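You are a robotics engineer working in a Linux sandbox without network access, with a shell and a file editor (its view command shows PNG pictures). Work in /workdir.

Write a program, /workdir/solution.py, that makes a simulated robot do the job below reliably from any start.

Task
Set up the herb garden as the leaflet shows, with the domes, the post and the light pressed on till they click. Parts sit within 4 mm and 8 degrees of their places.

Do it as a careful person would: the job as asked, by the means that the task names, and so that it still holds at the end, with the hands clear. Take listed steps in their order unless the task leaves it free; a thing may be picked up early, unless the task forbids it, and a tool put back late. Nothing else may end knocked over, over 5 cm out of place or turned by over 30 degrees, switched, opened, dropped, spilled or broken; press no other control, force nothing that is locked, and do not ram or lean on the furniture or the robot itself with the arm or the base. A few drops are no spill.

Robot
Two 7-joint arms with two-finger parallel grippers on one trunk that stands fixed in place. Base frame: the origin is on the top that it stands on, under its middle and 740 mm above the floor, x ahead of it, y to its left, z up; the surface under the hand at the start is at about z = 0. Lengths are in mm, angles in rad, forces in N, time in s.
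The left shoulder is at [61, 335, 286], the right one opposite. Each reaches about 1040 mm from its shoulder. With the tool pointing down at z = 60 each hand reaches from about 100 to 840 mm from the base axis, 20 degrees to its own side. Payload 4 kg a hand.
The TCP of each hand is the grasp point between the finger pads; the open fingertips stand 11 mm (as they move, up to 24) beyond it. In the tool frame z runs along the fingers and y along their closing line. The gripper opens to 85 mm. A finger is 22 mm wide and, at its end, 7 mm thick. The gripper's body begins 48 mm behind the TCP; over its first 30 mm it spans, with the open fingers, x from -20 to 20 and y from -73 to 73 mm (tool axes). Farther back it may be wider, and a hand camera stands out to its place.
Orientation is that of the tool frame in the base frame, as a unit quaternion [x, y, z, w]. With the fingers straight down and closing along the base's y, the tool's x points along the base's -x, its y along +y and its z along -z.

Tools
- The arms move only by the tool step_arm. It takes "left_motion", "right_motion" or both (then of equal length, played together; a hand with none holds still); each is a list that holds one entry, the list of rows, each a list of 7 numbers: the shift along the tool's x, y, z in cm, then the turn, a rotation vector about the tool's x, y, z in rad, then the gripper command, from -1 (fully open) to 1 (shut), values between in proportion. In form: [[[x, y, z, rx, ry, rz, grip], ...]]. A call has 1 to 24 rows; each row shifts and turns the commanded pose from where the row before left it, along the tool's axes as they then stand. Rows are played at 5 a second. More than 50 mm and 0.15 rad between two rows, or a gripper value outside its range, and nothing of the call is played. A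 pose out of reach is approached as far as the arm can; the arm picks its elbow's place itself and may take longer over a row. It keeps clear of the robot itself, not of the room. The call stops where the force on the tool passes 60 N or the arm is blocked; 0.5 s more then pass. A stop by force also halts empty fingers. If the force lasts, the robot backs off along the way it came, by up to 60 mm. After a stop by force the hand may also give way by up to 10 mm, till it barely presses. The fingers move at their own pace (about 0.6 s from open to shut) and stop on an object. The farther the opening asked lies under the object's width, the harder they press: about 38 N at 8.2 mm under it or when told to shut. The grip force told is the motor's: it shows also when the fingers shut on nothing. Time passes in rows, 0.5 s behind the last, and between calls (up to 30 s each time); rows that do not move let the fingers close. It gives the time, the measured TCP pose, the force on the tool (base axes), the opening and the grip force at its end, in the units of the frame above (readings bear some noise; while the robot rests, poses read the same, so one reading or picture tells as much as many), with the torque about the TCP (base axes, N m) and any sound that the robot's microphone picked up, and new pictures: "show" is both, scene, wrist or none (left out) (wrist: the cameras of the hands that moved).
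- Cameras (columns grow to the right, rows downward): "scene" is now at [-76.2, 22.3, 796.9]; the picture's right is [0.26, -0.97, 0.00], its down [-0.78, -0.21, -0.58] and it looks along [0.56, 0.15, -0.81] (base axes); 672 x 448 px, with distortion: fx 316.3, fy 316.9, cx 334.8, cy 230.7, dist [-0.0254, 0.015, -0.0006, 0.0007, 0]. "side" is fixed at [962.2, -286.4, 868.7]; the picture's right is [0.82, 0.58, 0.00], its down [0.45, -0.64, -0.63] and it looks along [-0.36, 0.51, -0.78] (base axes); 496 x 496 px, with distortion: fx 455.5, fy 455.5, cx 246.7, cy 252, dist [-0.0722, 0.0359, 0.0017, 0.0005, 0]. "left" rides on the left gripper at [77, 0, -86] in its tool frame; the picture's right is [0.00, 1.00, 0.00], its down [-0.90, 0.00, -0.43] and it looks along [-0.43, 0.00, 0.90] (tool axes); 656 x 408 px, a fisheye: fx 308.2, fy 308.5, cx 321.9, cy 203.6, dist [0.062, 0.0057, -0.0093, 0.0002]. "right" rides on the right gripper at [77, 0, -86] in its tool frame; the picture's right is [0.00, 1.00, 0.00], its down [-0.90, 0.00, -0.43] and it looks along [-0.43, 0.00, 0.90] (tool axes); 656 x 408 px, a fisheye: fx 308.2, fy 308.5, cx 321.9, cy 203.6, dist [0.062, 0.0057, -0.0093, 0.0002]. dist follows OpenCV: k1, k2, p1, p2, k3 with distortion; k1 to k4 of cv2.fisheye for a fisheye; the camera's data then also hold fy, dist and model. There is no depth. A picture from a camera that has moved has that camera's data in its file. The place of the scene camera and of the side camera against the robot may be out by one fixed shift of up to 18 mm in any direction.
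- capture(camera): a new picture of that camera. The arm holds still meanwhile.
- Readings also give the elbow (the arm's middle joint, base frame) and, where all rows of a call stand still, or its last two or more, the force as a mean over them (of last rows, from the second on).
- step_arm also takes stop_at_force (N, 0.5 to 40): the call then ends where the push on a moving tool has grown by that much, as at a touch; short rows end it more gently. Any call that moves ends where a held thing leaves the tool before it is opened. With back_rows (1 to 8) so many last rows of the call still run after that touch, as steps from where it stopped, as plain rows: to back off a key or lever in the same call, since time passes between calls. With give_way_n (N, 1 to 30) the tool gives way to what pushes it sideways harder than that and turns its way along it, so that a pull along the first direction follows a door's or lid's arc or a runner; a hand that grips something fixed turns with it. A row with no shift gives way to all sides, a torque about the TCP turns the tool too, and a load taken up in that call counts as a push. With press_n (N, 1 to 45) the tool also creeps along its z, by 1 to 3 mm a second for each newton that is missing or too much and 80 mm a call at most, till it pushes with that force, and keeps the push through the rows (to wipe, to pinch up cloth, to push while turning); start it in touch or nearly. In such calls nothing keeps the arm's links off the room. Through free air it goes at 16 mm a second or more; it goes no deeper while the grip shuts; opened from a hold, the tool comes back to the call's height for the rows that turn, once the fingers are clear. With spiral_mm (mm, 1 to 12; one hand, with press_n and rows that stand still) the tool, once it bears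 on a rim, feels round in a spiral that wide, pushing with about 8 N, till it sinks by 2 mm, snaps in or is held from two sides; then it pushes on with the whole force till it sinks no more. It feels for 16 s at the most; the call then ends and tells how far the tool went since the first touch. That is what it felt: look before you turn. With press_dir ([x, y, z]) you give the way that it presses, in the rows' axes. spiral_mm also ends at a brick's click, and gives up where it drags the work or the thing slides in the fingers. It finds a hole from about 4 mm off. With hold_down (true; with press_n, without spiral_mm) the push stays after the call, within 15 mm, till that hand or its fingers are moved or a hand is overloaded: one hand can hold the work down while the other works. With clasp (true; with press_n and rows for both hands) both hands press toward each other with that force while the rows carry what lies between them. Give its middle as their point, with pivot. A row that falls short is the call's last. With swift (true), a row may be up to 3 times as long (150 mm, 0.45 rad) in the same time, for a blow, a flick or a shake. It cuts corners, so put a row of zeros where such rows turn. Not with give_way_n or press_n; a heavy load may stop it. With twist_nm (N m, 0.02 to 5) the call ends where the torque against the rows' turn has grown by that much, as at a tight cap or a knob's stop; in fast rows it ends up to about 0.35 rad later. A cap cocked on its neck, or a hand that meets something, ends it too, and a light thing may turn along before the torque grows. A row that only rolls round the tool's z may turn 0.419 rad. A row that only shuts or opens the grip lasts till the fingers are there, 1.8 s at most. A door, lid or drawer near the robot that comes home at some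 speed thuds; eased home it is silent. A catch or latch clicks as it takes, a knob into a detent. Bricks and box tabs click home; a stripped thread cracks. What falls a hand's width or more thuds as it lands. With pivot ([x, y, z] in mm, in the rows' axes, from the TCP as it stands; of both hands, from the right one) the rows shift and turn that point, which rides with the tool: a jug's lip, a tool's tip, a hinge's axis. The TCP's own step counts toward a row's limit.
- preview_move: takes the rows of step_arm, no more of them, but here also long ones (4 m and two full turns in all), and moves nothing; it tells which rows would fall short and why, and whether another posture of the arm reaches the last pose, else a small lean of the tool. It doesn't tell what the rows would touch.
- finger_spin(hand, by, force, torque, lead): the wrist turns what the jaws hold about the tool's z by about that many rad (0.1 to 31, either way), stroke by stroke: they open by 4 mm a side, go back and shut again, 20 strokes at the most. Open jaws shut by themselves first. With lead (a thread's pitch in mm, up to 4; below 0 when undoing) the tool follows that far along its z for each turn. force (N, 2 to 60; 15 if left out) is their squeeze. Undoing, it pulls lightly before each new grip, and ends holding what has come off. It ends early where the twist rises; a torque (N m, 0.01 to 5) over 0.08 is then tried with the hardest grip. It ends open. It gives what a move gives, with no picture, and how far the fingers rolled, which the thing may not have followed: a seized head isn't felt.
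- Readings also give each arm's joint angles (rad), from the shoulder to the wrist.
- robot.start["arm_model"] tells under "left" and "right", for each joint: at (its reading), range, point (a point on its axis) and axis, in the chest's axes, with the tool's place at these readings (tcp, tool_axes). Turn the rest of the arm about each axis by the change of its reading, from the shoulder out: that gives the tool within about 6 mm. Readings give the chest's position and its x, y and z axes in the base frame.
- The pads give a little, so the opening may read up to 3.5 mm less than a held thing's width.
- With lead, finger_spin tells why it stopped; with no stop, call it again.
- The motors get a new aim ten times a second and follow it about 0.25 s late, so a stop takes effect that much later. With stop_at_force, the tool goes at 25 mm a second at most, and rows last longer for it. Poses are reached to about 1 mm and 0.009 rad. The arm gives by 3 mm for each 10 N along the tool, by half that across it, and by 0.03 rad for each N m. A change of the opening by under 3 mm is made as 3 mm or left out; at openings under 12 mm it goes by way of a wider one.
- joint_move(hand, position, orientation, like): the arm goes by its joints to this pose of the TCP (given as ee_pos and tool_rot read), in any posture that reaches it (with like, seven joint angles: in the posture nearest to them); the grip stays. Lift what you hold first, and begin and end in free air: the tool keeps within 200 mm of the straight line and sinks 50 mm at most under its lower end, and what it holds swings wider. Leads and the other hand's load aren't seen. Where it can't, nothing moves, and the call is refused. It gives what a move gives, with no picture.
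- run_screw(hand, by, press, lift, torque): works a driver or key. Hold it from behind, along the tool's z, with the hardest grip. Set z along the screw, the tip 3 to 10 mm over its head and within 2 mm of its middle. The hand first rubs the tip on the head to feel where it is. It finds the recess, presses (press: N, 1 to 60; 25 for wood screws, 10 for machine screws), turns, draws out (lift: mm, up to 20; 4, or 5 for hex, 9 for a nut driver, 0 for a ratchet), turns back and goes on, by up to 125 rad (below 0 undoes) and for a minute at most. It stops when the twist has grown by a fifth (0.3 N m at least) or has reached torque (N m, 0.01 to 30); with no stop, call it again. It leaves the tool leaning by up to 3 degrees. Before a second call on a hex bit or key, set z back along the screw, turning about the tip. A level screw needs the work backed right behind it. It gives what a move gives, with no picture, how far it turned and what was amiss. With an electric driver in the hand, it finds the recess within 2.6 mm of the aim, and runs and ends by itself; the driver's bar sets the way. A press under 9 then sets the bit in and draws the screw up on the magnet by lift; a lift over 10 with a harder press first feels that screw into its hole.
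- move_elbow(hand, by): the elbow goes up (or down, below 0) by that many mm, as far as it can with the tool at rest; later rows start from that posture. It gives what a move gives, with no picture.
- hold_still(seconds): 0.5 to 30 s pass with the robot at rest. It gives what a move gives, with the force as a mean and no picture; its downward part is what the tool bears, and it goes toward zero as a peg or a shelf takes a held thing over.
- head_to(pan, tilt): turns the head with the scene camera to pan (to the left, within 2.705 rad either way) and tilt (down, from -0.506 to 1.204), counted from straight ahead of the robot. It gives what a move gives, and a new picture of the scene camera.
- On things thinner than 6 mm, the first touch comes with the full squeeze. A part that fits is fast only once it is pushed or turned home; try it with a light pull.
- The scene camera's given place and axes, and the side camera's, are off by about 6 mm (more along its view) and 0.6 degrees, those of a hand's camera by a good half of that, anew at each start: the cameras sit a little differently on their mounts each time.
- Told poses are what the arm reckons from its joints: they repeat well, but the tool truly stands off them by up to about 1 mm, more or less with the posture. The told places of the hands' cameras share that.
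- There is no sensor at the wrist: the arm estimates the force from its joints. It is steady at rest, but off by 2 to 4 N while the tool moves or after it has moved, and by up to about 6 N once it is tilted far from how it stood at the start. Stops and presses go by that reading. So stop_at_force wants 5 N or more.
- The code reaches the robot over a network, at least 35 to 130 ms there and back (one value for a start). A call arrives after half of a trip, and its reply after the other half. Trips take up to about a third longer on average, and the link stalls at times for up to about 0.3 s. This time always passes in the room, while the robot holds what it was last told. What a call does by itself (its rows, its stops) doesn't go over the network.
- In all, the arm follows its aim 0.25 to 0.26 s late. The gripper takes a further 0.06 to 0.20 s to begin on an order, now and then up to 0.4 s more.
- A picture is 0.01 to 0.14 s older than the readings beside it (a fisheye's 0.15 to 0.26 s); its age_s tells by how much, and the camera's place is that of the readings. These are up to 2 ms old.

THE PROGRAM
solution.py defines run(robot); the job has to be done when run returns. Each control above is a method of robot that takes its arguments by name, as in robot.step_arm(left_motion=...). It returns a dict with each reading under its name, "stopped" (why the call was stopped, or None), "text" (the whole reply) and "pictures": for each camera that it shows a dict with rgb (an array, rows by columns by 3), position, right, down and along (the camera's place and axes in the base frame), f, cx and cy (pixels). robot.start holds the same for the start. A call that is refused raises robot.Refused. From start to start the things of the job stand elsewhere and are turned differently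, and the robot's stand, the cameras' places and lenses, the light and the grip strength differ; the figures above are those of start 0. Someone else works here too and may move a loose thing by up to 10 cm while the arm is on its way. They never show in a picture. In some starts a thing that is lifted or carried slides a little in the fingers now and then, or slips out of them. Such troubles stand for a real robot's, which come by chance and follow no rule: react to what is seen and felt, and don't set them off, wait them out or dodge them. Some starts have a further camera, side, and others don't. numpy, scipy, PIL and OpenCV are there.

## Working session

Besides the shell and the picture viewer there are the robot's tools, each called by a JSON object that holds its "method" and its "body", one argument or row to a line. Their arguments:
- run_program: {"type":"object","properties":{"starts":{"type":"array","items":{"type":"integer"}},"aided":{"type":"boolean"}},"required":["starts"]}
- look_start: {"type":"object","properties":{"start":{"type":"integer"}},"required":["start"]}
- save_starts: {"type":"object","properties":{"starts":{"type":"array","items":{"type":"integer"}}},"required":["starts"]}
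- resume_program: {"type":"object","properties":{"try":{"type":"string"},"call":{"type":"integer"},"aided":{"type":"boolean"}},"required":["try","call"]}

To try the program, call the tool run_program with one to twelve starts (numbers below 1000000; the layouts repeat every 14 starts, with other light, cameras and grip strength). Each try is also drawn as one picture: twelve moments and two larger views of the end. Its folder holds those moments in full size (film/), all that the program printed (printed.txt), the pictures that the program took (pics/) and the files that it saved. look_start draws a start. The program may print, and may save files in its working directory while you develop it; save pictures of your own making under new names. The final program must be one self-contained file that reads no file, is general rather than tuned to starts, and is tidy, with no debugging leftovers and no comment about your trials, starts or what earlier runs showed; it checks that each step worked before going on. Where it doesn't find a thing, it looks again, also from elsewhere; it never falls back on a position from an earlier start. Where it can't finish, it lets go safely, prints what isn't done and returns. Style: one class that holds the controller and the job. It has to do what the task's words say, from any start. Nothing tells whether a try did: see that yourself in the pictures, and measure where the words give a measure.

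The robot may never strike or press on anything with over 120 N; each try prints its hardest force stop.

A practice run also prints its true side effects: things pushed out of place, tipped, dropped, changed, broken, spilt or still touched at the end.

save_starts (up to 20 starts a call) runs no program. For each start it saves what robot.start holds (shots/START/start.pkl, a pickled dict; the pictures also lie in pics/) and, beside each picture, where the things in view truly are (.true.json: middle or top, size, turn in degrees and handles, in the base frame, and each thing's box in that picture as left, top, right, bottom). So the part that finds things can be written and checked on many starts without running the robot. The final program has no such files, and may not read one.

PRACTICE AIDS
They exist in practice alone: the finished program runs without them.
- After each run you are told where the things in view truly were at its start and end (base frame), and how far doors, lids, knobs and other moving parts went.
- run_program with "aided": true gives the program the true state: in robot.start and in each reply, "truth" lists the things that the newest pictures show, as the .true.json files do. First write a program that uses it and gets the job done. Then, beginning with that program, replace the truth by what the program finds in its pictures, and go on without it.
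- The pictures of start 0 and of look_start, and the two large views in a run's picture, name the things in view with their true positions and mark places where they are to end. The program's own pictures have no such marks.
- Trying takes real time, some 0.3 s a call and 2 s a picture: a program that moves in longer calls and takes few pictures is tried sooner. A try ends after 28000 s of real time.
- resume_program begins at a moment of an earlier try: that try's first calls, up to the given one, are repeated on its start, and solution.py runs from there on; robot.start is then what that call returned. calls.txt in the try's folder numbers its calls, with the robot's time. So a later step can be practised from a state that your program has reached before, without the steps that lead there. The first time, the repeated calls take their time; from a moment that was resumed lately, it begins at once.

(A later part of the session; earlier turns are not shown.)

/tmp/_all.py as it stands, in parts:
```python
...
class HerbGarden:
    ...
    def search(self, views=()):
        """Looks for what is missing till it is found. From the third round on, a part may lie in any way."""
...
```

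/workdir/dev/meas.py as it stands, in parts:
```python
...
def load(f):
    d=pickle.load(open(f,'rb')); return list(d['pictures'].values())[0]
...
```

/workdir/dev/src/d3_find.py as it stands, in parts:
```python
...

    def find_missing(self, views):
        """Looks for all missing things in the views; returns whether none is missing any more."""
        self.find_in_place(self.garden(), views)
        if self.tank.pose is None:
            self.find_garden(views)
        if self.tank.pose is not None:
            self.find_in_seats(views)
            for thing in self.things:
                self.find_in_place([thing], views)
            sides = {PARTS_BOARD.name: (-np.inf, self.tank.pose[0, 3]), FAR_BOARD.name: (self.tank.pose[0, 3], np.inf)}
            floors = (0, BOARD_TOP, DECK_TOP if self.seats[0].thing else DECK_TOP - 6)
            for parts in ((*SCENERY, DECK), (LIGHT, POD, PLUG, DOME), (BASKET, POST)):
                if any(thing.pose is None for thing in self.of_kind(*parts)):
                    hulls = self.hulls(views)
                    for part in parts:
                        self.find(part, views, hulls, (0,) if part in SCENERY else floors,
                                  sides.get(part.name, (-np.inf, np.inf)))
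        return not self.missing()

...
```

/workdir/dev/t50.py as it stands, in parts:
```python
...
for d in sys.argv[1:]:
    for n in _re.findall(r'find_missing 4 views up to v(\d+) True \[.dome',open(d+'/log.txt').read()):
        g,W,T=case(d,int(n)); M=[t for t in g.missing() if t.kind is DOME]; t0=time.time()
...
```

```bash
cd /workdir; for s in 132 133 134 137 135 136; do echo "=== $s"; grep -E "DROP|find_missing [0-9]+ views up to v[0-9]{2,} |Setback: [^d]|NUDGE|ROOM|PUT BACK|FETCH (deck|post|light)" runs/053_start$s/log.txt | sed 's/ yaw -\?[0-9.]*//g; s/find_missing//; s/views up to//' | cut -c1-170; done
python - <<'E'
import pickle,re,cv2,numpy as np,glob
ims=[]
for s,name in ((132,'post'),(134,'post'),(133,'deck'),(137,'deck')):
    d=f'/workdir/runs/053_start{s}'; L=open(d+'/log.txt').read()
    n=int(re.findall(r'find_missing 4 views up to v(\d+)',L)[-1])
    for i in range(n-3,n+1):
        r=pickle.load(open(f'{d}/v{i:03d}.pkl','rb')); im=r['pictures']['left']['rgb'][:,:,::-1].copy(); im=cv2.resize(im,None,fx=.6,fy=.6,interpolation=cv2.INTER_AREA); cv2.putText(im,f'{s} v{i}',(5,20),0,.6,(0,255,255),2); ims.append(im)
        T=[t for t in r['truth'] if name in t['name']]
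        if T: t=T[0]
    print(s,t)
cv2.imwrite('/tmp/m.png',np.vstack([np.hstack(ims[i:i+4]) for i in range(0,16,4)]))
E
```

```text
=== 132
  64.6  12  v11 True []
  64.6 FETCH deck at [792.6 199.5  21.5] tilt 0.0 | err [ 0.3  0.4 -0.5] true tilt 0 grip at [-43.   -3.5  38.3] lean 8 head -14 w 5.0
 112.1 DROP at [626.1 214.2 160.8] 0.7254070310143585
 138.0  4  v18 True ['deck at [636.4 174.1  86.6] tilt 7.5 | err [-0.9  1.  -0.5] true tilt 8']
 138.0 FETCH deck at [636.4 174.1  86.6] tilt 7.5 | err [-0.9  1.  -0.5] true tilt 8 grip at [43.  0. 37.] lean 8 head 4 w 5.0
 214.0 FETCH light at [991.1 143.2  21. ] tilt 0.0 | err [-0.2  0.1 -0. ] true tilt 0 grip at [-0.  54.1 24.7] lean 56 head 4 w 38.0
 322.6  4  v42 True ['basket at [556.6 244.6  69. ] tilt 0.0 | err [ 0.2 -0.5 -0. ] true tilt 0']
 695.0 FETCH post at [167.5 213.4  23.2] tilt 90.1 | err [-0.8  0.4 -0.8] true tilt 90 grip at [  0.   14.2 145.2] lean 20 head -92 w 24
 742.9 FETCH post at [675.9 241.3  99.4] tilt 0.2 | err [-0.5 -0.8 -0.6] true tilt 0 grip at [  0.    0.  199.1] lean 0 head 52 w 14.0
 766.5 DROP at [662.3 211.8 319.5] 0.4211570701312727
 793.6  4  v117 True ['post at [665.3 200.2  98.1] tilt 1.2 | err [ 2.  -0.9 -2. ] true tilt 7']
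 793.6 FETCH post at [665.3 200.2  98.1] tilt 1.2 | err [ 2.  -0.9 -2. ] true tilt 7 grip at [ -0.   -0.  199.1] lean 1 head 9 w 14.0
Setback: moved: post
 856.0  4  v122 False ['lost']
 914.2  16  v134 False ['lost']
 963.4  22  v140 False ['lost']
1035.5  28  v146 False ['lost']
1103.1  34  v152 False ['lost']
1169.2  40  v158 False ['lost']
=== 133
  68.2  12  v11 True []
  68.2 FETCH deck at [810.5 190.5  21.5] tilt 0.0 | err [-0.2 -0.1 -0.5] true tilt 0 grip at [43.   3.5 38.3] lean 8 head 12 w 5.0
 117.3 DROP at [638.9 257.  159.9] 0.7867910121658466
 142.9  4  v18 False ['lost']
 228.6  16  v30 False ['lost']
 291.8  22  v36 False ['lost']
 358.3  28  v42 True ['deck at [697.8 227.9  53.6] tilt 49.2 | err [ 6.2 -4.7  2.6] true tilt 55']
 358.3 MAKE ROOM deck at [697.8 227.9  53.6] tilt 49.2 | err [ 6.2 -4.7  2.6] true tilt 55
 358.3 NUDGE deck at [697.8 227.9  53.6] tilt 49.2 | err [ 6.2 -4.7  2.6] true tilt 55
 431.0  4  v47 False ['lost']
 527.7  16  v59 False ['lost']
 592.8  22  v65 False ['lost']
 659.4  28  v71 False ['lost']
 728.3  34  v77 False ['lost']
 796.9  40  v83 False ['lost']
=== 134
  66.3  12  v11 True []
  66.3 FETCH deck at [821.8 218.6  21.5] tilt 0.0 | err [ 0.2 -0.2 -0.5] true tilt 0 grip at [-43.   -6.9  39.1] lean 16 head -1 w 5.0
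 116.4 DROP at [599.2 227.6 160.9] 0.7606195672734176
 142.8  4  v18 True ['deck at [617.5 186.9  85.5] tilt 9.1 | err [ 0.9  0.1 -0.6] true tilt 8']
 142.8 FETCH deck at [617.5 186.9  85.5] tilt 9.1 | err [ 0.9  0.1 -0.6] true tilt 8 grip at [43.  0. 37.] lean 9 head 7 w 5.0
 228.6 FETCH light at [1027.5  223.    21. ] tilt 0.0 | err [-0.1  0.2 -0. ] true tilt 0 grip at [83.3 -0.  25.4] lean 40 head 15 w 54.0
Setback: moved: basket
 373.0  4  v49 True ['basket at [342.4 275.9  36. ] tilt 0.0 | err [-0.2  1.1 -0. ] true tilt 0']
 680.6 FETCH post at [171.5 202.9  23.3] tilt 89.8 | err [-0.1  0.1 -0.7] true tilt 90 grip at [  0.   14.2 100.2] lean 20 head -90 w 24
 730.7 FETCH post at [696.2  67.2  99.5] tilt 0.1 | err [-0.4 -0.5 -0.5] true tilt 0 grip at [ -1.9   0.  198.9] lean 10 head -6 w 14.0
 753.0 DROP at [650.6 132.3 319.1] 0.5467665587714243
 784.2  4  v113 False ['lost']
 869.9  16  v125 False ['lost']
 933.7  22  v131 False ['lost']
 999.8  28  v137 False ['lost']
1068.5  34  v143 False ['lost']
1136.7  40  v149 False ['lost']
=== 137
  68.3  12  v11 True []
  68.3 FETCH deck at [800.  182.   21.5] tilt 0.0 | err [ 0.3 -0.4 -0.5] true tilt 0 grip at [-43.   -3.5  38.3] lean 8 head -3 w 5.0
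 116.3 DROP at [688.3 216.  159.8] 0.6203089150854615
 143.8  4  v18 False ['lost']
 230.0  16  v30 False ['lost']
 292.9  22  v36 False ['lost']
 358.2  28  v42 False ['lost']
 426.2  34  v48 False ['lost']
 494.7  40  v54 False ['lost']
=== 135
  67.1  12  v11 True []
  67.1 FETCH deck at [801.9 230.3  21.5] tilt 0.0 | err [ 0.2 -0.3 -0.5] true tilt 0 grip at [-43.   -3.5  38.3] lean 8 head -2 w 5.0
 116.3 DROP at [718.6 266.  143.6] 0.30107584231579165
 149.2  4  v18 True ['deck at [724.8 223.2  19.5] tilt 7.4 | err [ 0.1 -0.4 -0.5] true tilt 7']
 149.2 FETCH deck at [724.8 223.2  19.5] tilt 7.4 | err [ 0.1 -0.4 -0.5] true tilt 7 grip at [43. -0. 37.] lean 7 head 9 w 5.0
 224.9 FETCH light at [1012.7  240.7   21. ] tilt 0.0 | err [-0.   0.1 -0. ] true tilt 0 grip at [-0.  54.1 24.7] lean 56 head -9 w 38.0
Setback: stopped in row 4 (left hand): the arm was blocked; the commanded pose is now the measured one
Setback: moved: dome
 510.1  4  v75 True ['dome at [182.9 364.6  20.2] tilt 14.0 | err [-0.8 -0.   0.2] true tilt 14']
 697.2 FETCH post at [163.7 195.2  23. ] tilt 89.6 | err [ 0.   0.6 -1.1] true tilt 90 grip at [  0.   14.2 190.2] lean 20 head -90 w 24
 742.0 FETCH post at [452.3 125.5  99.5] tilt 0.1 | err [-1.4  0.9 -0.5] true tilt 0 grip at [  0.    0.  199.1] lean 0 head -12 w 14.0
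Setback: stopped in row 4 (left hand): the held thing left the tool; the commanded pose is now the measured one
 788.8  4  v111 True ['post at [447.6 128.   99.5] tilt 0.0 | err [-1.1  0.4 -0.5] true tilt 0']
 788.8 FETCH post at [447.6 128.   99.5] tilt 0.0 | err [-1.1  0.4 -0.5] true tilt 0 grip at [ -3.8  -0.  198.4] lean 20 head 177 w 14.0
 847.1 DROP at [578.1 232.3 319. ] 0.7903468560906286
 874.1  4  v118 True ['post at [342.4 228.9  24.3] tilt 98.1 | err [ 0.7  0.3 -0.7] true tilt 99']
 874.1 FETCH post at [342.4 228.9  24.3] tilt 98.1 | err [ 0.7  0.3 -0.7] true tilt 99 grip at [ -0.  -14.9  97.6] lean 19 head -5 w 24
 944.0 FETCH post at [662.7  37.9  99.5] tilt 0.0 | err [ 2.   0.3 -0.5] true tilt 0 grip at [ -1.9   0.  198.9] lean 10 head -91 w 14.0
1002.1 FETCH light at [843.8 244.5  21. ] tilt 0.0 | err [-0.9 -0.  -0. ] true tilt 0 grip at [-0.  65.5 29.7] lean 20 head -5 w 38.0
1022.6 DROP at [754.6 247.3 316.1] 0.4580016528727052
1052.8  4  v139 True ['light at [805.  274.7  21. ] tilt 0.0 | err [-0.7  0.2 -0. ] true tilt 0']
1101.1 FETCH light at [805.  274.7  21. ] tilt 0.0 | err [-0.7  0.2 -0. ] true tilt 0 grip at [-0.  65.5 29.7] lean 20 head 13 w 38.0
Setback: stopped in row 4 (left hand): the held thing left the tool; the commanded pose is now the measured one
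1150.1  4  v148 True ['light at [806.  275.2  21. ] tilt 0.0 | err [-0.7  0.6 -0. ] true tilt 0']
1199.4 FETCH light at [806.  275.2  21. ] tilt 0.0 | err [-0.7  0.6 -0. ] true tilt 0 grip at [ 0.  61.8 29.7] lean 30 head -167 w 38.0
=== 136
  62.4  12  v11 True []
  62.4 FETCH deck at [753.2 178.1  21.5] tilt 0.0 | err [ 0.6 -0.7 -0.5] true tilt 0 grip at [-43.   0.  37.] lean 0 head 14 w 5.0
 109.3 DROP at [543.6 274.4 158.5] 0.9868286519955674
 140.8  4  v18 True ['deck at [541.6 231.8  83.5] tilt 0.0 | err [ 1.  -0.  -0.5] true tilt 0']
 158.7 FETCH light at [939.5 274.4  21. ] tilt 0.0 | err [-0.1 -0.4 -0. ] true tilt 0 grip at [-50.7   0.   25.9] lean 25 head -26 w 54.0
Setback: stopped in row 4 (left hand): the held thing left the tool; the commanded pose is now the measured one
 207.9  4  v27 True ['light at [936.6 274.9  21. ] tilt 0.0 | err [ 0.  0. -0.] true tilt 0']
 207.9 FETCH light at [936.6 274.9  21. ] tilt 0.0 | err [ 0.  0. -0.] true tilt 0 grip at [28.7  0.  25.4] lean 40 head -25 w 54.0
Setback: moved: basket
 344.4  4  v44 True ['basket at [311.9 161.   36. ] tilt 0.0 | err [ 0.3  0.1 -0. ] true tilt 0']
 694.3 FETCH post at [153.4 199.9  23.2] tilt 90.0 | err [-0.2 -1.  -0.8] true tilt 90 grip at [  0.   14.2 120.2] lean 20 head -92 w 24
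 741.9 FETCH post at [443.   86.3  99.5] tilt 0.0 | err [ 1.4  0.5 -0.5] true tilt 0 grip at [ -0.   -0.  199.1] lean 0 head -26 w 14.0
 762.6 DROP at [466.4 220.6 319.3] 0.9265685560167821
 792.5  4  v114 True ['post at [452.3 372.9   9.9] tilt 92.0 | err [ 0.7  0.1 -0.1] true tilt 92']
 792.5 FETCH post at [452.3 372.9   9.9] tilt 92.0 | err [ 0.7  0.1 -0.1] true tilt 92 grip at [-21.6   0.  115. ] lean 14 head 95 w 14
 869.0 FETCH post at [645.1 108.3  99.5] tilt 0.0 | err [-0.5 -1.6 -0.5] true tilt 0 grip at [  0.    0.  199.1] lean 0 head -95 w 14.0
 929.0 FETCH light at [745.6 229.5  20.8] tilt 0.1 | err [ 0.  -0.3 -0.2] true tilt 0 grip at [ 0.  73.5 27.3] lean 0 head -20 w 38.0
 947.3 DROP at [650.2 241.7 165.7] 0.23242890076273193
 978.3  4  v135 True ['light at [668.6 242.   21. ] tilt 0.0 | err [-0.  -0.8 -0. ] true tilt 0']
1025.8 FETCH light at [668.6 242.   21. ] tilt 0.0 | err [-0.  -0.8 -0. ] true tilt 0 grip at [ 0.  69.4 28.9] lean 10 head -10 w 38.0
132 {'name': 'lamp post', 'centre': [662.0, 201.0, 100.0], 'size': [28.0, 18.0, 200.0], 'yaw': 0.0, 'tilt': 7, 'foot_top_z': [0.0, 201.0]}
134 {'name': 'lamp post', 'centre': [651.0, 131.0, 100.0], 'size': [28.0, 18.0, 200.0], 'yaw': -42.0, 'tilt': 0, 'foot_top_z': [0.0, 200.0]}
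133 {'name': 'grow deck', 'centre': [693.0, 231.0, 51.0], 'size': [270.0, 116.0, 23.0], 'yaw': -82.0, 'tilt': 55, 'foot_top_z': [-3.0, 104.0]}
137 {'name': 'grow deck', 'centre': [694.0, 168.0, 61.0], 'size': [270.0, 116.0, 23.0], 'yaw': 88.0, 'tilt': 68, 'foot_top_z': [-3.0, 125.0]}
```

View /tmp/m.png

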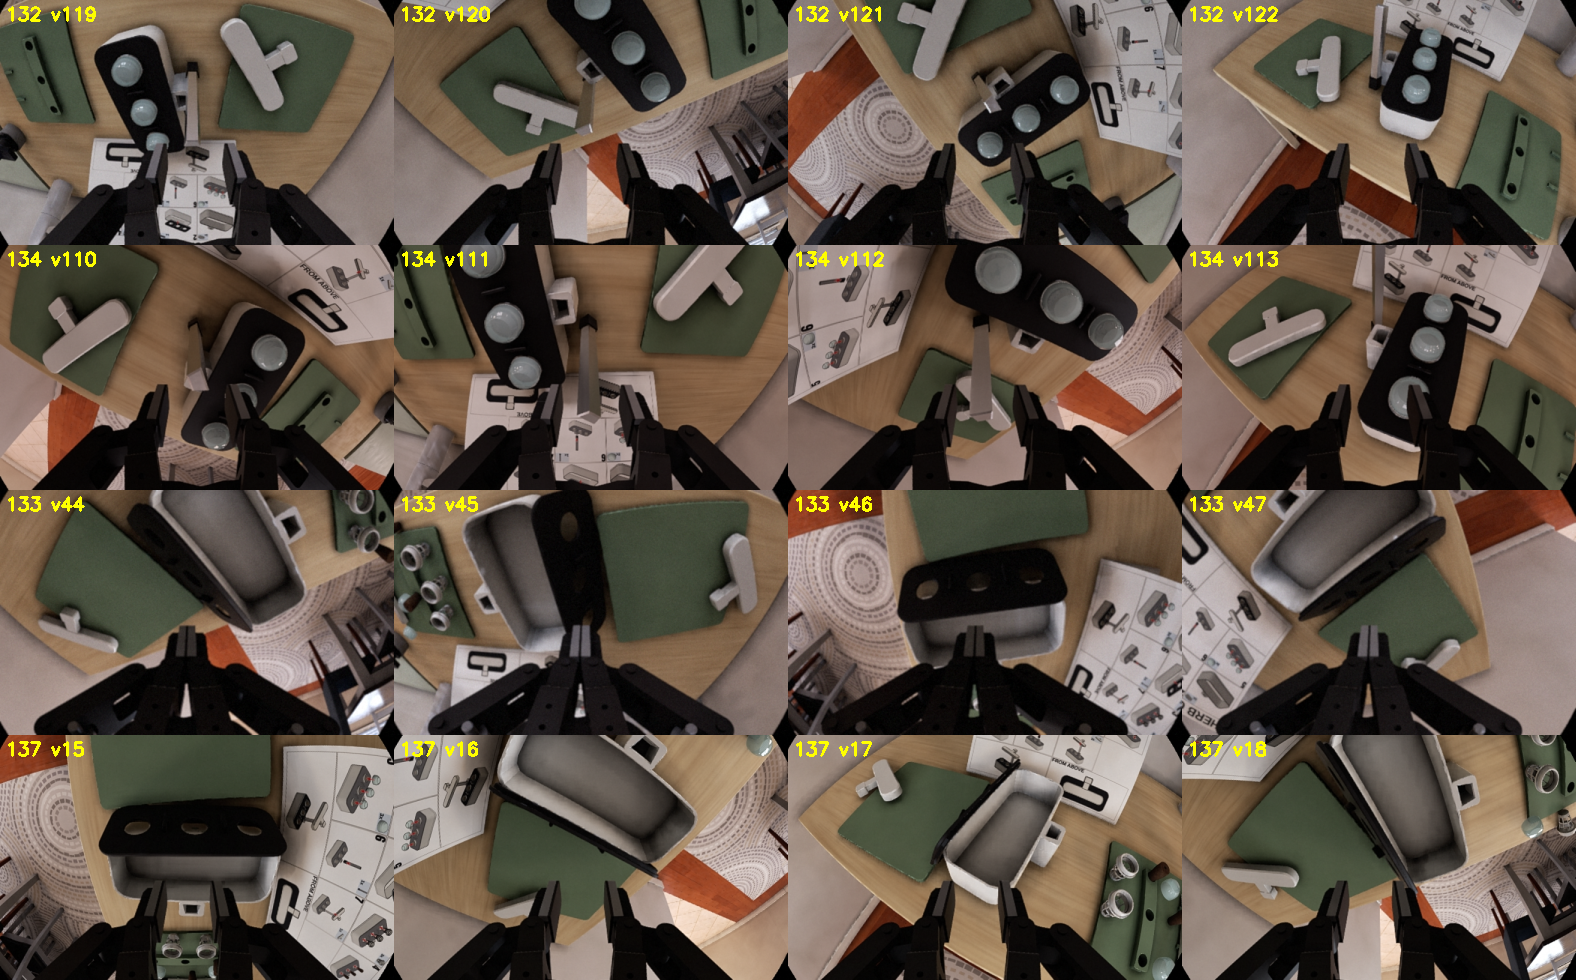

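```bash
cd /workdir; python - <<'E'
import glob,re,collections
C=collections.Counter(); runs=0; picks=collections.Counter()
for f in sorted(glob.glob('runs/0[34]*/log.txt')):
    if int(f[5:8])<33 or '039_' in f: continue
    L=open(f).read().splitlines(); runs+=1; part=None; step=''
    for i,l in enumerate(L):
        m=re.search(r'FETCH (\w+)',l)
        if m: part=m[1]; picks[part]+=1; step='lift'; t0=l.split()[0]
        if 'in hand' in l and step=='lift': step='held'
        if 'INSERT' in l or 'SETDOWN' in l: step='carry'
        if 'in hand' in l and step=='carry': step='seat'
        if l.startswith('Setback') and ('left the tool' in l or 'slipped' in l):
            C[part,step]+=1
            nxt=next((x for x in L[i:] if 'find_missing' in x),'')
            if part in('deck','post','light') and step!='lift': print(f[5:17],part,step,l[9:30],nxt[7:130])
print(runs,picks); print(sorted(C.items()))
E
cat dev/src/c_arm.py
```

```text
046_start115 deck carry stopped in row 12 (le find_missing 4 views up to v18 True ['deck at [675.9 184.8  85.5] tilt 5.0 yaw -135.9']
046_start120 light carry stopped in row 11 (le find_missing 4 views up to v27 True ['light at [919.6 232.7  21. ] tilt 0.0 yaw -136.1']
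046_start122 light carry stopped in row 6 (lef find_missing 4 views up to v109 True ['light at [633.7 247.8  60.7] tilt 54.6 yaw 71.7']
048_start132 post carry stopped in row 9 (lef find_missing 4 views up to v106 True ['post at [651.7 299.4  11. ] tilt 90.8 yaw 37.6']
048_start135 light carry stopped in row 6 (lef find_missing 4 views up to v123 True ['light at [789.6 231.3  21. ] tilt 0.0 yaw -83.6']
048_start135 light carry stopped in row 6 (lef find_missing 4 views up to v133 True ['light at [851.2 241.5  21. ] tilt 0.0 yaw -82.6']
049_start140 light carry stopped in row 13 (le find_missing 4 views up to v27 True ['light at [857.3 212.3  21. ] tilt 0.0 yaw -42.1']
61 Counter({'basket': 177, 'plug': 170, 'dome': 167, 'light': 123, 'post': 116, 'deck': 63, 'pod': 1})
[(('basket', 'carry'), 4), (('basket', 'seat'), 1), (('deck', 'carry'), 1), (('deck', 'lift'), 2), (('light', 'carry'), 5), (('light', 'lift'), 4), (('plug', 'carry'), 1), (('plug', 'lift'), 1), (('post', 'carry'), 1), (('post', 'lift'), 1)]


class Setback(Exception):
    """A step didn't go as planned; the job looks again and goes on from what it finds."""


class Stuck(Exception):
    """The job can't go on."""


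class HerbGarden:
    """The arm's controller, what the hand camera tells about the table, and the job."""

    def __init__(self, robot):
        self.robot = robot
        self.reply = robot.start
        self.opening = 85.0
        parts = [TANK, PARTS_BOARD, FAR_BOARD, DECK, POST, LIGHT, *3 * [BASKET, PLUG, DOME], LEAFLET]
        self.things = [Record(kind=part, pose=None, last=None, in_hand=None, seated=part is TANK, clicked=False,
                              fell=False, set_downs=0) for part in parts]
        self.tank = self.things[0]
        self.seats = self.list_seats()
        self.grip = None
        self.aim = None
        self.failed_aims = []
        self.table = None
        self.light_tries = 6
        self.garden_measured = True
        self.crowded = None
        self.held = None
        self.as_gripped = None
        self.taken_at = None
        self.misses = 0
        self.tries_left = 0
        self.key_margin = 0.03
        self.grip_lists = {}
        self.chance = np.random.default_rng(0)
        self.biases = []
        self.mount = np.eye(4)
        self.gain = np.ones(3)
        self.calibrated = False
        self.read_arm_model(robot.start)
        self.note_bias(robot.start["pictures"]["left"])

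    # ------------------------------------------------------------ kinematics

    def read_arm_model(self, start):
        model = start["arm_model"]["left"]
        chest = np.eye(4)
        chest[:3] = np.c_[np.transpose(start["chest axes"]), start["chest position"]]
        self.limits = np.array(model["range"], float).T
        self.joint_points = apply(chest, model["point"])
        self.joint_axes = unit(np.array(model["axis"]) @ chest[:3, :3].T)
        self.joint_readings = np.array(model["at"], float)
        self.model_tool = chest @ motion(model["tcp"], rotvec(np.transpose(model["tool_axes"])))
        tool, points, axes = self.forward(np.zeros((1, 7)))
        self.shoulder, self.straight_tool = points[0, 1], tool[0, :3, :3]
        self.links = np.diff([points[0, 1, 2], points[0, 3, 2], points[0, 5, 2], tool[0, 2, 3]])
        self.senses = np.sign(axes[0, :, 1] + axes[0, :, 2])

    def forward(self, joints):
        """The tool's poses, and a point on each joint's axis with that axis, for rows of joint angles."""
        steps = motion(0.0, (joints - self.joint_readings)[..., None] * self.joint_axes)
        steps[..., :3, 3] = self.joint_points - np.einsum("njab,jb->nja", steps[..., :3, :3], self.joint_points)
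        for joint in range(1, 7):
            steps[:, joint] = steps[:, joint - 1] @ steps[:, joint]
        points = np.einsum("njab,jb->nja", steps[..., :3, :3], self.joint_points) + steps[..., :3, 3]
        return steps[:, 6] @ self.model_tool, points, np.einsum("njab,jb->nja", steps[..., :3, :3], self.joint_axes)

    def elbow_up(self, tools):
        """Rough joint angles for tool poses, with the elbow straight above the line to the wrist."""
        upper, fore, hand = self.links
        way = tools[:, :3, 3] - hand * tools[:, :3, 2] - self.shoulder
        span = np.clip(np.linalg.norm(way, axis=1), 1.01 * abs(upper - fore), upper + fore - 1)
        heading = np.arctan2(way[:, 1], way[:, 0])
        pitch = (np.arctan2(np.hypot(way[:, 0], way[:, 1]), way[:, 2])
                 - np.arccos((upper ** 2 + span ** 2 - fore ** 2) / (2 * upper * span)))
        bend = np.arccos((span ** 2 - upper ** 2 - fore ** 2) / (2 * upper * fore))
        forearm = (turn("z", np.degrees(heading)) @ turn("y", np.degrees(pitch + bend)))[:, :3, :3]
        wrist = np.swapaxes(forearm, 1, 2) @ tools[:, :3, :3] @ self.straight_tool.T
        sense = np.where(wrist[:, 0, 2] < -0.5 * np.abs(wrist[:, 1, 2]), -1.0, 1.0)
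        return self.senses * np.c_[heading, pitch, 0 * pitch, bend,
                                   np.arctan2(sense * wrist[:, 1, 2], sense * wrist[:, 0, 2]),
                                   sense * np.arccos(np.clip(wrist[:, 2, 2], -1, 1)),
                                   np.arctan2(sense * wrist[:, 2, 1], -sense * wrist[:, 2, 0])]

    def solve(self, tools, joints=None, rounds=6, aiming=1.0):
        """Joint angles as near to the tool poses as the arm gets, and how far off they leave it.

        `aiming` tells how much the tool's orientation counts beside its place.
        """
        joints = self.elbow_up(tools) if joints is None else np.broadcast_to(joints, (len(tools), 7))
        for attempt in range(rounds + 1):
            joints = np.clip(joints, self.limits[0] + 0.03, self.limits[1] - 0.03)
            reached, points, axes = self.forward(joints)
            error = np.c_[(tools - reached)[:, :3, 3] / 300, aiming * rotvec(tools @ inverse(reached))]
            if attempt == rounds:
                return joints, 300 * np.linalg.norm(error, axis=1)
            jacobian = np.concatenate([np.cross(axes, reached[:, None, :3, 3] - points) / 300, aiming * axes], 2)
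            normal = np.swapaxes(jacobian, 1, 2) @ jacobian + 3e-3 * np.eye(6)
            step = (jacobian @ np.linalg.solve(normal, error[..., None]))[..., 0]
            joints = joints + step / np.maximum(1, np.abs(step).max(1, keepdims=True) / 0.3)

    def strain(self, joints, miss):
        """A cost for postures near a limit, a stretched arm or a straight wrist; infinite out of reach."""
        room = np.minimum(joints - self.limits[0], self.limits[1] - joints) - [0, 0, 0, 0, 0, 0, 0.15]
        cost = 40 * np.maximum(0.35 - room, 0).sum(1) + 20 * np.maximum(0.3 - np.abs(joints[:, 5]), 0)
        cost += 3 * np.maximum(np.abs(joints[:, 4]) - 1.2, 0)
        return np.where((miss < 1.5) & (room.min(1) > 0.06), cost, np.inf)

    @staticmethod
    def crossing(joints):
        """A cost for postures in which the upper arm crosses in front of the trunk."""
        return 8 * np.maximum(joints[:, 0] - 0.9, 0)

    def distrust(self, tools):
        """A cost for tool poses like those at which something has gone wrong."""
        cost = np.zeros(len(tools))
        for aim in self.failed_aims:
            length, angle = apart(aim, tools)
            cost += 8 * (length < 80) * np.maximum(1 - angle / 40, 0)
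        return cost

    # ------------------------------------------------------------ keeping clear

    def gaps(self, tools, points, things, limit=30.0):
        """For each tool pose, the least distance from points that ride on the tool to the things."""
        least = np.full(len(tools), limit)
        for thing in things:
            local = inverse(thing.pose) @ tools
            middle = apply(inverse(local), [thing.kind.middle])[:, 0]
            outside = np.maximum(np.maximum(points.min(0) - middle, middle - points.max(0)), 0)
            near = np.linalg.norm(outside, axis=1) < thing.kind.radius + limit
            if near.any():
                placed = apply(local[near], points).astype(np.float32)
                for body in thing.kind.solids:
                    least[near] = np.minimum(least[near], distance(body, placed, limit).min(1))
        return least

    def placed(self, *but):
        """The things whose places are known and that aren't in the hand."""
        return [thing for thing in self.things if thing.pose is not None and thing not in (self.held, *but)]

    def obstacles(self, *but):
        return self.placed(*but) + [Record(kind=TRUNK, pose=np.eye(4))]

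    def missing(self):
        return [thing for thing in self.things if thing.pose is None]

    def skyline(self):
        """By how much the things stand, or last stood, higher than loose parts do."""
        known = [(thing.last if thing.pose is None else thing.pose, thing.kind) for thing in self.things
                 if thing is not self.held and thing.kind not in SCENERY and (thing.pose is not None or not thing.fell)]
        return max([0] + [apply(pose, part.corners)[:, 2].max() - 120 for pose, part in known if pose is not None])

    def hazards(self):
        """What the arm stays away from; while a thing is lost, that is all the room where it could be."""
        unknown = [Record(kind=UNKNOWN, pose=shift(z=self.skyline()))] if self.missing() else []
        return self.obstacles() + unknown

    def moving_points(self, *openings):
        """Points that cover the hand, as it is and at the openings, and what it holds."""
        load = [apply(self.held.in_hand, self.held.kind.skin)] if self.held else []
        return np.vstack([hand_points(opening) for opening in {round(self.width()), *openings}] + load)

    def room(self, tools, points, things):
        """The least distance from points that ride on the tool to the things and the table."""
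        height = (tools[:, 2, :3] @ points.T).min(1) + tools[:, 2, 3]
        return np.minimum(height, self.gaps(tools, points, things))

    def arm_room(self, joints, things):
        """The least distance from the forearm and wrist to the things and the table; they avoid the trunk unasked."""
        tools, points, _ = self.forward(joints)
        flange = apply(tools, [[0, 0, -190]])[:, 0]
        shares = np.linspace(0, 1, 6)[:, None, None]
        spine = np.concatenate([points[:, 3] + shares * (points[:, 5] - points[:, 3]),
                                points[:, 5] + shares[1::2] * (flange - points[:, 5])])
        least = np.minimum(spine[..., 2], 80.0)
        for thing in (thing for thing in things if thing.kind is not TRUNK):
            local = apply(inverse(thing.pose), spine.reshape(-1, 3)).reshape(spine.shape)
            for body in thing.kind.solids:
                least = np.minimum(least, distance(body, local, 80.0))
        return least.min(0) - 50

    # ------------------------------------------------------------ moving

    def reading(self, hand):
        return motion(self.reply[hand + "_ee_pos"], Rotation.from_quat(self.reply[hand + "_tool_rot"]).as_rotvec())

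    def note_bias(self, picture):
        """The tool's readings stand off the camera's told places by a steady shift; each picture measures it."""
        self.biases.append(picture["position"] - apply(self.reading("left"), [CAMERA])[0])

    def tool(self, hand="left"):
        return shift(*np.mean(self.biases, 0)) @ self.reading(hand)

    def joints(self):
        return np.array(self.reply["left_joint angles"], float)

    def width(self):
        return self.reply["left_gripper_width"]

    def force(self):
        return np.array(self.reply["left_contact_force"], float)

    def listen(self, reply):
        """Notes from a reply's sounds that the part at the hand has clicked, or has popped loose again."""
        for sound in re.findall("snap|click|pop", "".join(re.findall("(?m)^heard.*", reply["text"]))):
            parts = [thing for thing in self.things
                     if thing.kind.button and thing.pose is not None and thing.clicked == (sound == "pop")]
            ways = [0 if thing is self.held else apart(thing.pose @ shift(*thing.kind.button), self.tool())[0]
                    for thing in parts]
            if parts:
                parts[np.argmin(ways)].clicked = sound != "pop"
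        return reply

    def wait(self, seconds):
        self.reply = self.listen(self.robot.hold_still(seconds=seconds))

    def play(self, poses, hand="left", **options):
        """Plays one row to each pose in turn; returns why the arm stopped short, or None."""
        grip = float(np.clip(1 - 2 * self.opening / 85, -1, 1)) if hand == "left" else -1.0
        for first in range(0, len(poses), 22):
            chain = self.densified(np.concatenate([[self.tool(hand)], poses[first:first + 22]]))
            steps = inverse(chain[:-1]) @ chain[1:]
            rows = np.c_[steps[:, :3, 3] / 10, rotvec(steps), np.full(len(steps), grip)].tolist()
            for row in range(0, len(rows), 24):
                self.reply = self.listen(self.robot.step_arm(**{hand + "_motion": [rows[row:row + 24]]}, **options))
                if self.reply["stopped"]:
                    return self.reply["stopped"]
        return None

    @staticmethod
    def densified(chain):
        """The chain of poses with every step short enough for a row."""
        length, angle = apart(chain[:-1], chain[1:])
        pieces = np.ceil(np.maximum(np.maximum(length / 49, angle / 8.4), 1e-6)).astype(int)
        return np.concatenate([chain[:1]] + [between(a, b, np.arange(1, n + 1) / n)
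                                             for a, b, n in zip(chain[:-1], chain[1:], pieces)])

    def line(self, goal, step=25.0, hand="left", **options):
        start = self.tool(hand)
        length, angle = apart(start, goal)
        count = max(1, int(np.ceil(max(length / step, angle / 5))))
        return self.play(between(start, goal, np.arange(1, count + 1) / count), hand, **options)

    def settle(self, goal, point=(0.0, 0.0, 0.0), tolerance=0.6):
        """Goes the last little way to a pose, then makes up for what a point on the tool falls short by."""
        self.expect_free(self.line(goal, 12.0, **({"stop_at_force": 10} if self.held is None else {})))
        for _ in range(3):
            miss = (apply(goal, [point]) - apply(self.tool(), [point]))[0]
            if np.linalg.norm(miss) < tolerance:
                return
            self.expect_free(self.line(shift(*miss) @ self.tool()))
        if np.linalg.norm(miss) > 3:
            raise Setback("the arm doesn't get to its pose")

    def set_jaws(self, opening):
        self.opening = opening
        self.play([self.tool()] * 2)

    @staticmethod
    def expect_free(stopped):
        if stopped:
            raise Setback(stopped)

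    def heights(self, first, last, share):
        """Heights along a way, from the lowest choice to the highest; a load stays low for as long as it can."""
        def ramp(along):
            return np.sin(np.pi / 2 * np.clip(4 * along, 0, 1))

        choices = [first + (top - first) * ramp(share - delay) - (top - last) * (1 - ramp(1 - share))
                   for top in max(first, last) + np.array([0, 20, 45, 80, 130, 200, 280])
                   for delay in ((0.0, 0.2, 0.4) if self.held and top > first else (0.0,))]
        return sorted(choices + [np.interp(share, [0.1, 0.9], [first, last])], key=np.mean)

    def route(self, goal, goal_joints):
        """Tool poses that lead to the goal over everything on the table, as low as leaves good room."""
        start, start_joints = self.tool(), self.joints()
        points, things = self.moving_points(max(self.opening, round(self.width()))), self.hazards()
        share = np.linspace(0, 1, 41)[:, None]
        progress = np.clip((share - 0.1) / 0.8, 0, 1)
        seeds = start_joints + progress * (goal_joints - start_joints)
        swung = self.forward(seeds)[0]
        level = swung.copy()
        level[:, :3, 3] = start[:3, 3] + progress * (goal - start)[:3, 3]
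        at_ends = np.minimum(self.room(np.array([start, goal]), points, things),
                             self.arm_room(np.array([start_joints, goal_joints]), things)) - 0.5
        from_ends = np.minimum(share, 1 - share)[:, 0]
        wanted = np.minimum(np.where(share[:, 0] < 0.5, *at_ends) + 80 * from_ends, 22)
        best = Record(cost=np.inf)
        for height in self.heights(start[2, 3], goal[2, 3], share[:, 0]):
            if best.cost < height.mean() / 5 + 1:
                break
            for base, aiming in ((level, 1.0), (swung, 1.0), (level, 0.0), (swung, 0.0)):
                joints, _ = self.solve(shift(z=height - base[:, 2, 3]) @ base, seeds, 8, aiming)
                tools = self.forward(joints)[0]
                lack = np.maximum(wanted - np.minimum(self.room(tools, points, things),
                                                      self.arm_room(joints, things)), 0).max()
                cost = lack ** 2 + height.mean() / 5
                if np.abs(np.diff(joints, axis=0)).max() < 0.45 and lack < 12 and cost < best.cost - 2:
                    best = Record(cost=cost, joints=joints, tools=tools)
        if best.cost == np.inf:
            raise Setback("no clear way for the arm")
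        joints, tools = best.joints, best.tools
        tools[0], tools[-1] = start, goal
        length, angle = apart(tools[:-1], tools[1:])
        pace = np.max([length / 40, angle / 7, np.abs(np.diff(joints, axis=0)).max(1) / 0.11], 0) + 1e-6
        clock = np.r_[0, np.cumsum(pace * np.interp(from_ends[1:], [0, 0.12], [2.0, 1.0]))]
        count = int(np.ceil(clock[-1]))
        index = np.minimum(np.interp(np.arange(1, count + 1) / count * clock[-1], clock, np.arange(41)), 40 - 1e-9)
        return np.array([between(tools[int(i)], tools[int(i) + 1], [i % 1])[0] for i in index])

    def travel(self, goal, opening=None):
        """Goes to a pose; with an opening, the empty fingers take that on the way."""
        self.aim = goal
        if opening is not None:
            if self.gaps(self.tool()[None], self.moving_points(0.0, 40.0, opening), self.obstacles())[0] < 3:
                self.rise()
            self.opening = opening
        joints, miss = self.solve(goal[None])
        if miss[0] > 3:
            raise Setback("a pose is out of reach")
        self.expect_free(self.play(self.route(goal, joints[0])))
        length, angle = apart(self.tool(), goal)
        if length > 15 or angle > 4:
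            raise Setback("the arm fell short of its pose")

    def park_right_hand(self):
        start = self.tool("right")
        self.line(shift(z=430 - start[2, 3]) @ start, 40.0, "right")
        self.line(shift(*(np.array([450, -260, 430]) - start[:3, 3])) @ start, 45.0, "right")
```

```bash
cd /workdir; cat dev/src/e_plan.py; sed -n '176,$p' dev/src/b_shapes.py
```

```text
    # ------------------------------------------------------------ choosing grips

    def usable_grips(self, part):
        """The grips of a kind of part whose open fingers come in without touching the part itself."""
        if part.name not in self.grip_lists:
            itself = [Record(kind=part, pose=np.eye(4))]
            wide = np.array([grip.wide for grip in part.grips])
            tools = np.array([grip.tool for grip in part.grips])
            gap = np.zeros(len(tools))
            for opening in np.unique(wide):
                chosen, points = wide == opening, hand_points(opening)
                gap[chosen] = np.min([self.gaps(tools[chosen] @ shift(z=-back), points, itself, 3.0)
                                      for back in (0, 15, 35)], 0)
            self.grip_lists[part.name] = [grip for grip, room in zip(part.grips, gap) if room > 1.0]
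        return self.grip_lists[part.name]

    def reach_cost(self, tools, lift, things):
        """What it costs the arm to come to the tool poses along the fingers and from above."""
        joints, miss = self.solve(tools)
        cost = self.strain(joints, miss) + self.distrust(tools)
        for other in (tools, tools @ shift(z=-APPROACH), shift(z=lift) @ tools):
            alive = np.isfinite(cost)
            if alive.any():
                reached, miss = self.solve(other[alive], joints[alive])
                cost[alive] = np.maximum(cost[alive], self.strain(reached, miss))
                cost[alive] += np.where(self.arm_room(reached, things) < 10, np.inf, 0)
        return cost

    def rate(self, thing, tools, grips, lift, releasing=False):
        """What it costs to have the hand on the thing at the tool poses; infinite where it can't be."""
        openings = np.array([min(grip.width + 12, grip.wide) if releasing else grip.wide for grip in grips])
        sizes = np.c_[openings, [grip.width for grip in grips]]
        _, first, same = np.unique(np.c_[np.round(tools[:, :3].reshape(-1, 12), 2) + 0.0, sizes], axis=0,
                                   return_index=True, return_inverse=True)
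        tools, sizes = tools[first], sizes[first]
        things = self.obstacles(thing)
        cost = self.reach_cost(tools, lift, things)
        for opening, width in np.unique(sizes, axis=0):
            alive = np.flatnonzero(np.isfinite(cost) & (sizes == [opening, width]).all(1))
            wide, shut = hand_points(opening), hand_points(width)
            for points, way, least in ((wide, lambda at: at, 0.7), (shut, lambda at: at, 0.7),
                                       (wide, lambda at: shift(z=8) @ at, 2.0),
                                       (wide, lambda at: at @ shift(z=-25), 2.0),
                                       (wide, lambda at: at @ shift(z=-APPROACH), 4.0),
                                       (shut, lambda at: shift(z=lift / 2) @ at, 2.0),
                                       (shut, lambda at: shift(z=lift) @ at, 4.0)):
                if len(alive):
                    room = self.room(way(tools[alive]), points, things)
                    cost[alive] += np.where(room < least, np.inf, (least > 1) * 0.7 * np.maximum(9 - room, 0))
                    alive = alive[room >= least]
        return cost[same.ravel()]

    def release_height(self, grip, pose, floor):
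        """How far above the pose a thing must be let go for the fingers to stay over the floor."""
        lowest = apply(pose @ grip.hold, skin(finger_solids(grip.width)[::3], 3.0))[..., 2].min(-1)
        return np.maximum(floor + 2 - lowest, 0)

    def fitting_costs(self, thing, grips, seats):
        """For each grip, the cost of fitting the thing with it and the best of the seat's equal poses."""
        floor = seats[0][2, 3] + thing.kind.ledge
        tools = np.concatenate([shift(z=self.release_height(grip, seats[0], floor)) @ seats @ grip.hold
                                for grip in grips])
        cost = self.rate(thing, tools, [grip for grip in grips for _ in seats], thing.kind.lead, True)
        cost = cost.reshape(len(grips), -1) + 0.5 * np.abs(self.elbow_up(tools)[:, 6]).reshape(len(grips), -1)
        return cost.min(1), cost.argmin(1)

    def picking_costs(self, thing, pose, grips):
        tools = pose @ np.array([grip.tool for grip in grips])
        return (self.rate(thing, tools, grips, LIFT) + [grip.cost for grip in grips]
                + 0.5 * np.abs(self.elbow_up(tools)[:, 6]) + lean(tools @ turn("x", 180)) / 25)

    def plan(self, thing):
        """A grip that leads to a free seat, or else one that leads to a spot where the thing can be gripped anew."""
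        seats = self.free_poses(thing.kind)
        grips = self.usable_grips(thing.kind)
        costs = self.picking_costs(thing, thing.pose, grips)
        takes = [(cost, grip) for cost, grip in zip(costs, grips) if np.isfinite(cost)]
        if not takes:
            raise Setback("no grip reaches the " + thing.kind.name)
        direct = [(cost, grip) for cost, grip in takes if grip.fits]
        if direct:
            fitting, which = self.fitting_costs(thing, [grip for _, grip in direct], seats)
            total = fitting + [cost for cost, _ in direct]
            best = total.argmin()
            if np.isfinite(total[best]):
                return Record(grip=direct[best][1], seat=which[best], spot=None, cost=total[best])
        return self.plan_spot(thing, seats, takes)

    def plan_or_none(self, thing):
        try:
            return self.plan(thing)
        except Setback:
            return None

    def plan_clearing(self, thing):
        """A loose neighbour that keeps the hand from a thing, and a grip to take that one away with."""
        others = self.placed(thing, *self.garden(), *self.of_kind(*SCENERY))
        gaps = [self.gaps(thing.pose[None], thing.kind.skin, [other], 80.0)[0] for other in others]
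        near = [(others[i], others[i].pose) for i in np.argsort(gaps) if gaps[i] < 80]
        needed = []
        for count, (other, _) in enumerate(near):
            other.pose = None
            if self.plan_or_none(thing):
                needed = near[count::-1]
                break
        for other, pose in near:
            other.pose = pose
        for other, _ in needed:
            plan = self.plan_or_none(other)
            if plan:
                return other, plan.grip
        return None

    def touch_points(self, thing, way, on_top):
        """Where the fingertips can move a thing from: behind it, or on its top, the middle first."""
        part, body = thing.kind, apply(thing.pose, thing.kind.skin)
        middle = apply(thing.pose, [part.middle * [1, 0.3, 1]])[0]
        if on_top:
            lengthwise = thing.pose[:2, np.ptp(part.corners, 0).argmax()]
            spots = middle[:2] + np.outer([0] if part.round else sorted(HOLES, key=abs), lengthwise)
            return [(*spot, body[np.linalg.norm(body[:, :2] - spot, axis=1) < 40, 2].max() + 3) for spot in spots]
        spot = middle + way * (((body - middle) @ way).min() - 19)
        floors = np.nan_to_num(self.bare_height(spot + circle(14, 0)))
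        return [(*spot[:2], max(body[:, 2].min(), floors.max()) + 4)]

    def plan_stroke(self, thing, way, length, on_top):
        """Where the shut fingers start and end a stroke that slides a thing that far, if the arm can make one."""
        heading, tilt = (grid.ravel() for grid in np.meshgrid(AROUND, [0, 15, 30, 45, 58]))
        fingers = [Record(width=0.0, wide=0.0)] * len(tilt)
        for x, y, z in self.touch_points(thing, way, on_top):
            starts = pointing(x, y, z + tilt / 6, heading, tilt) @ shift(z=-fingertip(0.0))
            ends = shift(*(length if on_top else length + 10) * way) @ starts
            cost = self.rate(None, starts, fingers, LIFT) + self.rate(thing, ends, fingers, LIFT) + tilt / 5
            if np.isfinite(cost).any():
                return starts[cost.argmin()], ends[cost.argmin()], on_top
        return None

    def plan_nudge(self, thing):
        """A stroke that leaves a thing where the hand can take it, or else nearer to that.

        A round thing is pushed from behind if it can be, any other is drawn along by its top. A light that leans on
        the edge of the far board can be drawn up onto it.
        """
        part = thing.kind
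        others = self.obstacles(thing, *self.of_kind(FAR_BOARD) * bool(part is LIGHT and lean(thing.pose) > 2))
        middle, options, strokes = apply(thing.pose, [part.middle])[0], [], []
        least = np.clip(self.gaps(shift(z=3) @ thing.pose[None], part.skin, others)[0] - 1, -2.5, 0)
        for way, length in product(turn("z", AROUND)[:, :3, 0], (25, 50, 90, 140)):
            track = shift(*np.outer(way, np.linspace(10, length, 8)) + [[0], [0], [3]]) @ thing.pose
            room, end = self.gaps(track, part.skin, others, 60.0), middle + length * way
            if room.min() > least and self.inland(end) > min(self.inland(middle), 50):
                too_far = max(np.linalg.norm(end - self.shoulder) - 0.9 * self.links.sum(), 0)
                options.append((length / 8 - room[-1] + too_far + 10 * self.chance.random(), way, length))
        options.sort(key=lambda option: option[0])
        for on_top, (_, way, length) in product([False, True] if part.round else [True], options):
            stroke = self.plan_stroke(thing, way, length, on_top)
            if stroke:
                strokes.append(stroke)
                after = shift(*length * way) @ thing.pose
                if np.isfinite(self.picking_costs(thing, after, self.usable_grips(part))).any():
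                    return stroke
        if not strokes:
            raise Setback("no grip reaches the " + part.name)
        return strokes[0]

    def rough_costs(self, spots, floors, grips, slack=0.0):
        """For each spot and grip, a quick estimate of the cost that leaves out what stands around."""
        if len(grips) > 1 and len(spots) * len(grips) > 20000:
            return np.hstack([self.rough_costs(spots, floors, half, slack)
                              for half in (grips[:len(grips) // 2], grips[len(grips) // 2:])])
        tools = spots[:, None] @ np.array([grip.hold for grip in grips])
        lowest = np.transpose([(column[:, 2, :3] @ hand_points(grip.width).T).min(1) + column[:, 2, 3]
                               for column, grip in zip(tools.swapaxes(0, 1), grips)])
        clear = lowest > floors[:, None] + 0.5 - slack
        cost = np.full(clear.shape, np.inf)
        if clear.any():
            joints = self.elbow_up(tools[clear])
            miss = np.linalg.norm((self.forward(joints)[0] - tools[clear])[:, :3, 3], axis=1)
            cost[clear] = (self.strain(joints, miss / 5) + self.crossing(joints) + np.abs(joints[:, 6])
                           + lean(tools[clear] @ turn("x", 180)) / 25)
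        return cost

    @staticmethod
    def sorts(part, grips):
        """A number for each grip; those that differ only by a turn of a round part about its axis share one."""
        if not part.round:
            return np.arange(len(grips))
        return np.unique(np.round([grip.hold[2] for grip in grips], 2) + 0.0, axis=0, return_inverse=True)[1].ravel()

    def plan_spot(self, thing, seats, takes):
        """The best spot to set the thing down on with one of the grips, on the way to a grip that can fit it.

        Further changes of grip count for more with each one that the thing has been through.
        """
        grips = self.usable_grips(thing.kind)
        spots, floors, spot_costs = self.free_spots(thing, 200000 // len(grips))
        fits = np.array([grip.fits for grip in grips])
        to_go = np.full(len(grips), np.inf)
        to_go[fits] = self.fitting_costs(thing, [grip for grip in grips if grip.fits], seats)[0]
        if not (np.isfinite(to_go).any() and len(spots)):
            raise Setback("no way to bring the " + thing.kind.name + " to its seat")
        table = self.rough_costs(spots, floors, grips) + [grip.cost for grip in grips]
        sorts = self.sorts(thing.kind, grips)
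        for _ in range(3):
            by_spot = (table + (spot_costs + (table + to_go).min(1))[:, None]).min(0)
            by_spot = np.where(sorts[:, None] == sorts, by_spot, np.inf).min(1)
            to_go = np.minimum(to_go, REGRIP_COST * (1 + thing.set_downs) + by_spot)
        if len(takes) > 1:
            numbers, best = [grips.index(grip) for _, grip in takes], {}
            for i in np.argsort(by_spot[numbers] + [cost for cost, _ in takes]):
                best.setdefault(sorts[numbers[i]], takes[i])
            takes = list(best.values())[:12]
        spins = turn("z", AROUND if thing.kind.round else [0])
        poses = (spots[:, None] @ spins).reshape(-1, 4, 4)
        spot_of = np.arange(len(poses)) // len(spins)
        so_far = spot_costs[spot_of, None] + [cost for cost, _ in takes]
        rough = (so_far + self.rough_costs(poses, floors[spot_of], [grip for _, grip in takes], 4.0)
                 + (table + to_go).min(1)[spot_of, None])
        order, plans, onward = np.argsort(rough, None)[:min(np.isfinite(rough).sum(), 1200)], [], {}
        for first in range(0, len(order), 60):
            pose, take = np.unravel_index(order[first:first + 60], rough.shape)
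            used = [takes[i][1] for i in take]
            drops = [self.release_height(grip, poses[i], floors[spot_of[i]] - 1) for i, grip in zip(pose, used)]
            tools = shift(z=drops) @ poses[pose] @ np.array([grip.hold for grip in used])
            cost = so_far[pose, take] + self.rate(thing, tools, used, LIFT, True)
            for i in np.flatnonzero(np.isfinite(cost))[:10]:
                spot = spot_of[pose[i]]
                if spot not in onward:
                    likely = np.argsort(table[spot] + to_go)[:24 if thing.kind.round else 8]
                    picking = self.picking_costs(thing, spots[spot], [grips[j] for j in likely])
                    onward[spot] = (picking + to_go[likely]).min()
                plans.append(Record(grip=used[i], seat=None, spot=poses[pose[i]], cost=cost[i] + onward[spot]))
            if plans and min(plan.cost for plan in plans) < rough[pose[-1], take[-1]] + 10:
                break
        if not any(np.isfinite(plan.cost) for plan in plans):
            raise Setback("no spot to set the " + thing.kind.name + " down")
        return min(plans, key=lambda plan: plan.cost)

    def free_spots(self, thing, most):
        """Resting poses on bare table or board with room around them, with the height of each floor and a cost."""
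        found, others = [], self.obstacles(thing)
        if self.crowded not in (None, thing) and not self.crowded.seated and self.crowded.pose is not None:
            others.append(Record(kind=ELBOW_ROOM, pose=shift(*self.crowded.pose[:2, 3])))
        for (number, rest), _ in product(enumerate(thing.kind.rests), range(5)):
            x, y, heading = self.chance.uniform([200, -120, 0], [960, 360, 360], (4000, 3)).T
            places, body = shift(x, y, 0) @ turn("z", heading), apply(rest, thing.kind.skin)
            foot = body[body[:, 2] < 3]
            foot = thinned(foot, 1 + len(foot) / 8)
            rim = np.vstack([foot + (30 if thing.kind is POST or number else 10) * unit(foot * [1, 1, 0]), foot])
            height = self.bare_height(apply(places, rim))
            level = height[:, np.abs(rim[:, 0]) < 50].min(1) >= height.max(1)
            floors = height[level].max(1)
            places = shift(z=floors) @ places[level]
            room = np.minimum(self.gaps(shift(z=40) @ places, thinned(body, 15.0), others, 40.0),
                              4 * self.gaps(shift(z=9) @ places, rim, others, 10.0))
            way = sum(np.linalg.norm(places[:, :2, 3] - other.pose[:2, 3], axis=1) for other in (thing, self.tank))
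            cost = way / 100 + (40 - room) / 4 + 10 * number + np.maximum(130 - self.inland(places[:, :3, 3]), 0) / 10
            kept = np.flatnonzero(room > 20)[:most // len(thing.kind.rests) // 5]
            found.append((places[kept] @ rest, floors[kept], cost[kept]))
        return map(np.concatenate, zip(*found))

# Places, headings and tilts of the tool from which the hand camera sees the whole work area from all sides.
SURVEY = [(520, 330, 200, -90, 40), (330, 170, 230, -80, 0), (300, 300, 200, -130, 15), (400, 200, 200, 0, 15),
          (500, 200, 190, 0, -25), (600, 170, 250, -50, 20), (760, 260, 200, -20, 40), (850, 150, 190, 20, 50),
          (570, 230, 250, 60, 25), (560, 100, 200, 90, 40), (380, 100, 190, 95, 25), (340, 250, 240, 90, 0)]
UNKNOWN = kind("unknown", [box(520, 200, 0, 120, x=620, y=200),
                           solid(outline(320, 125, 0, 0, 580, -100), outline(320, 55, 0, 280, 580, -170))])
```

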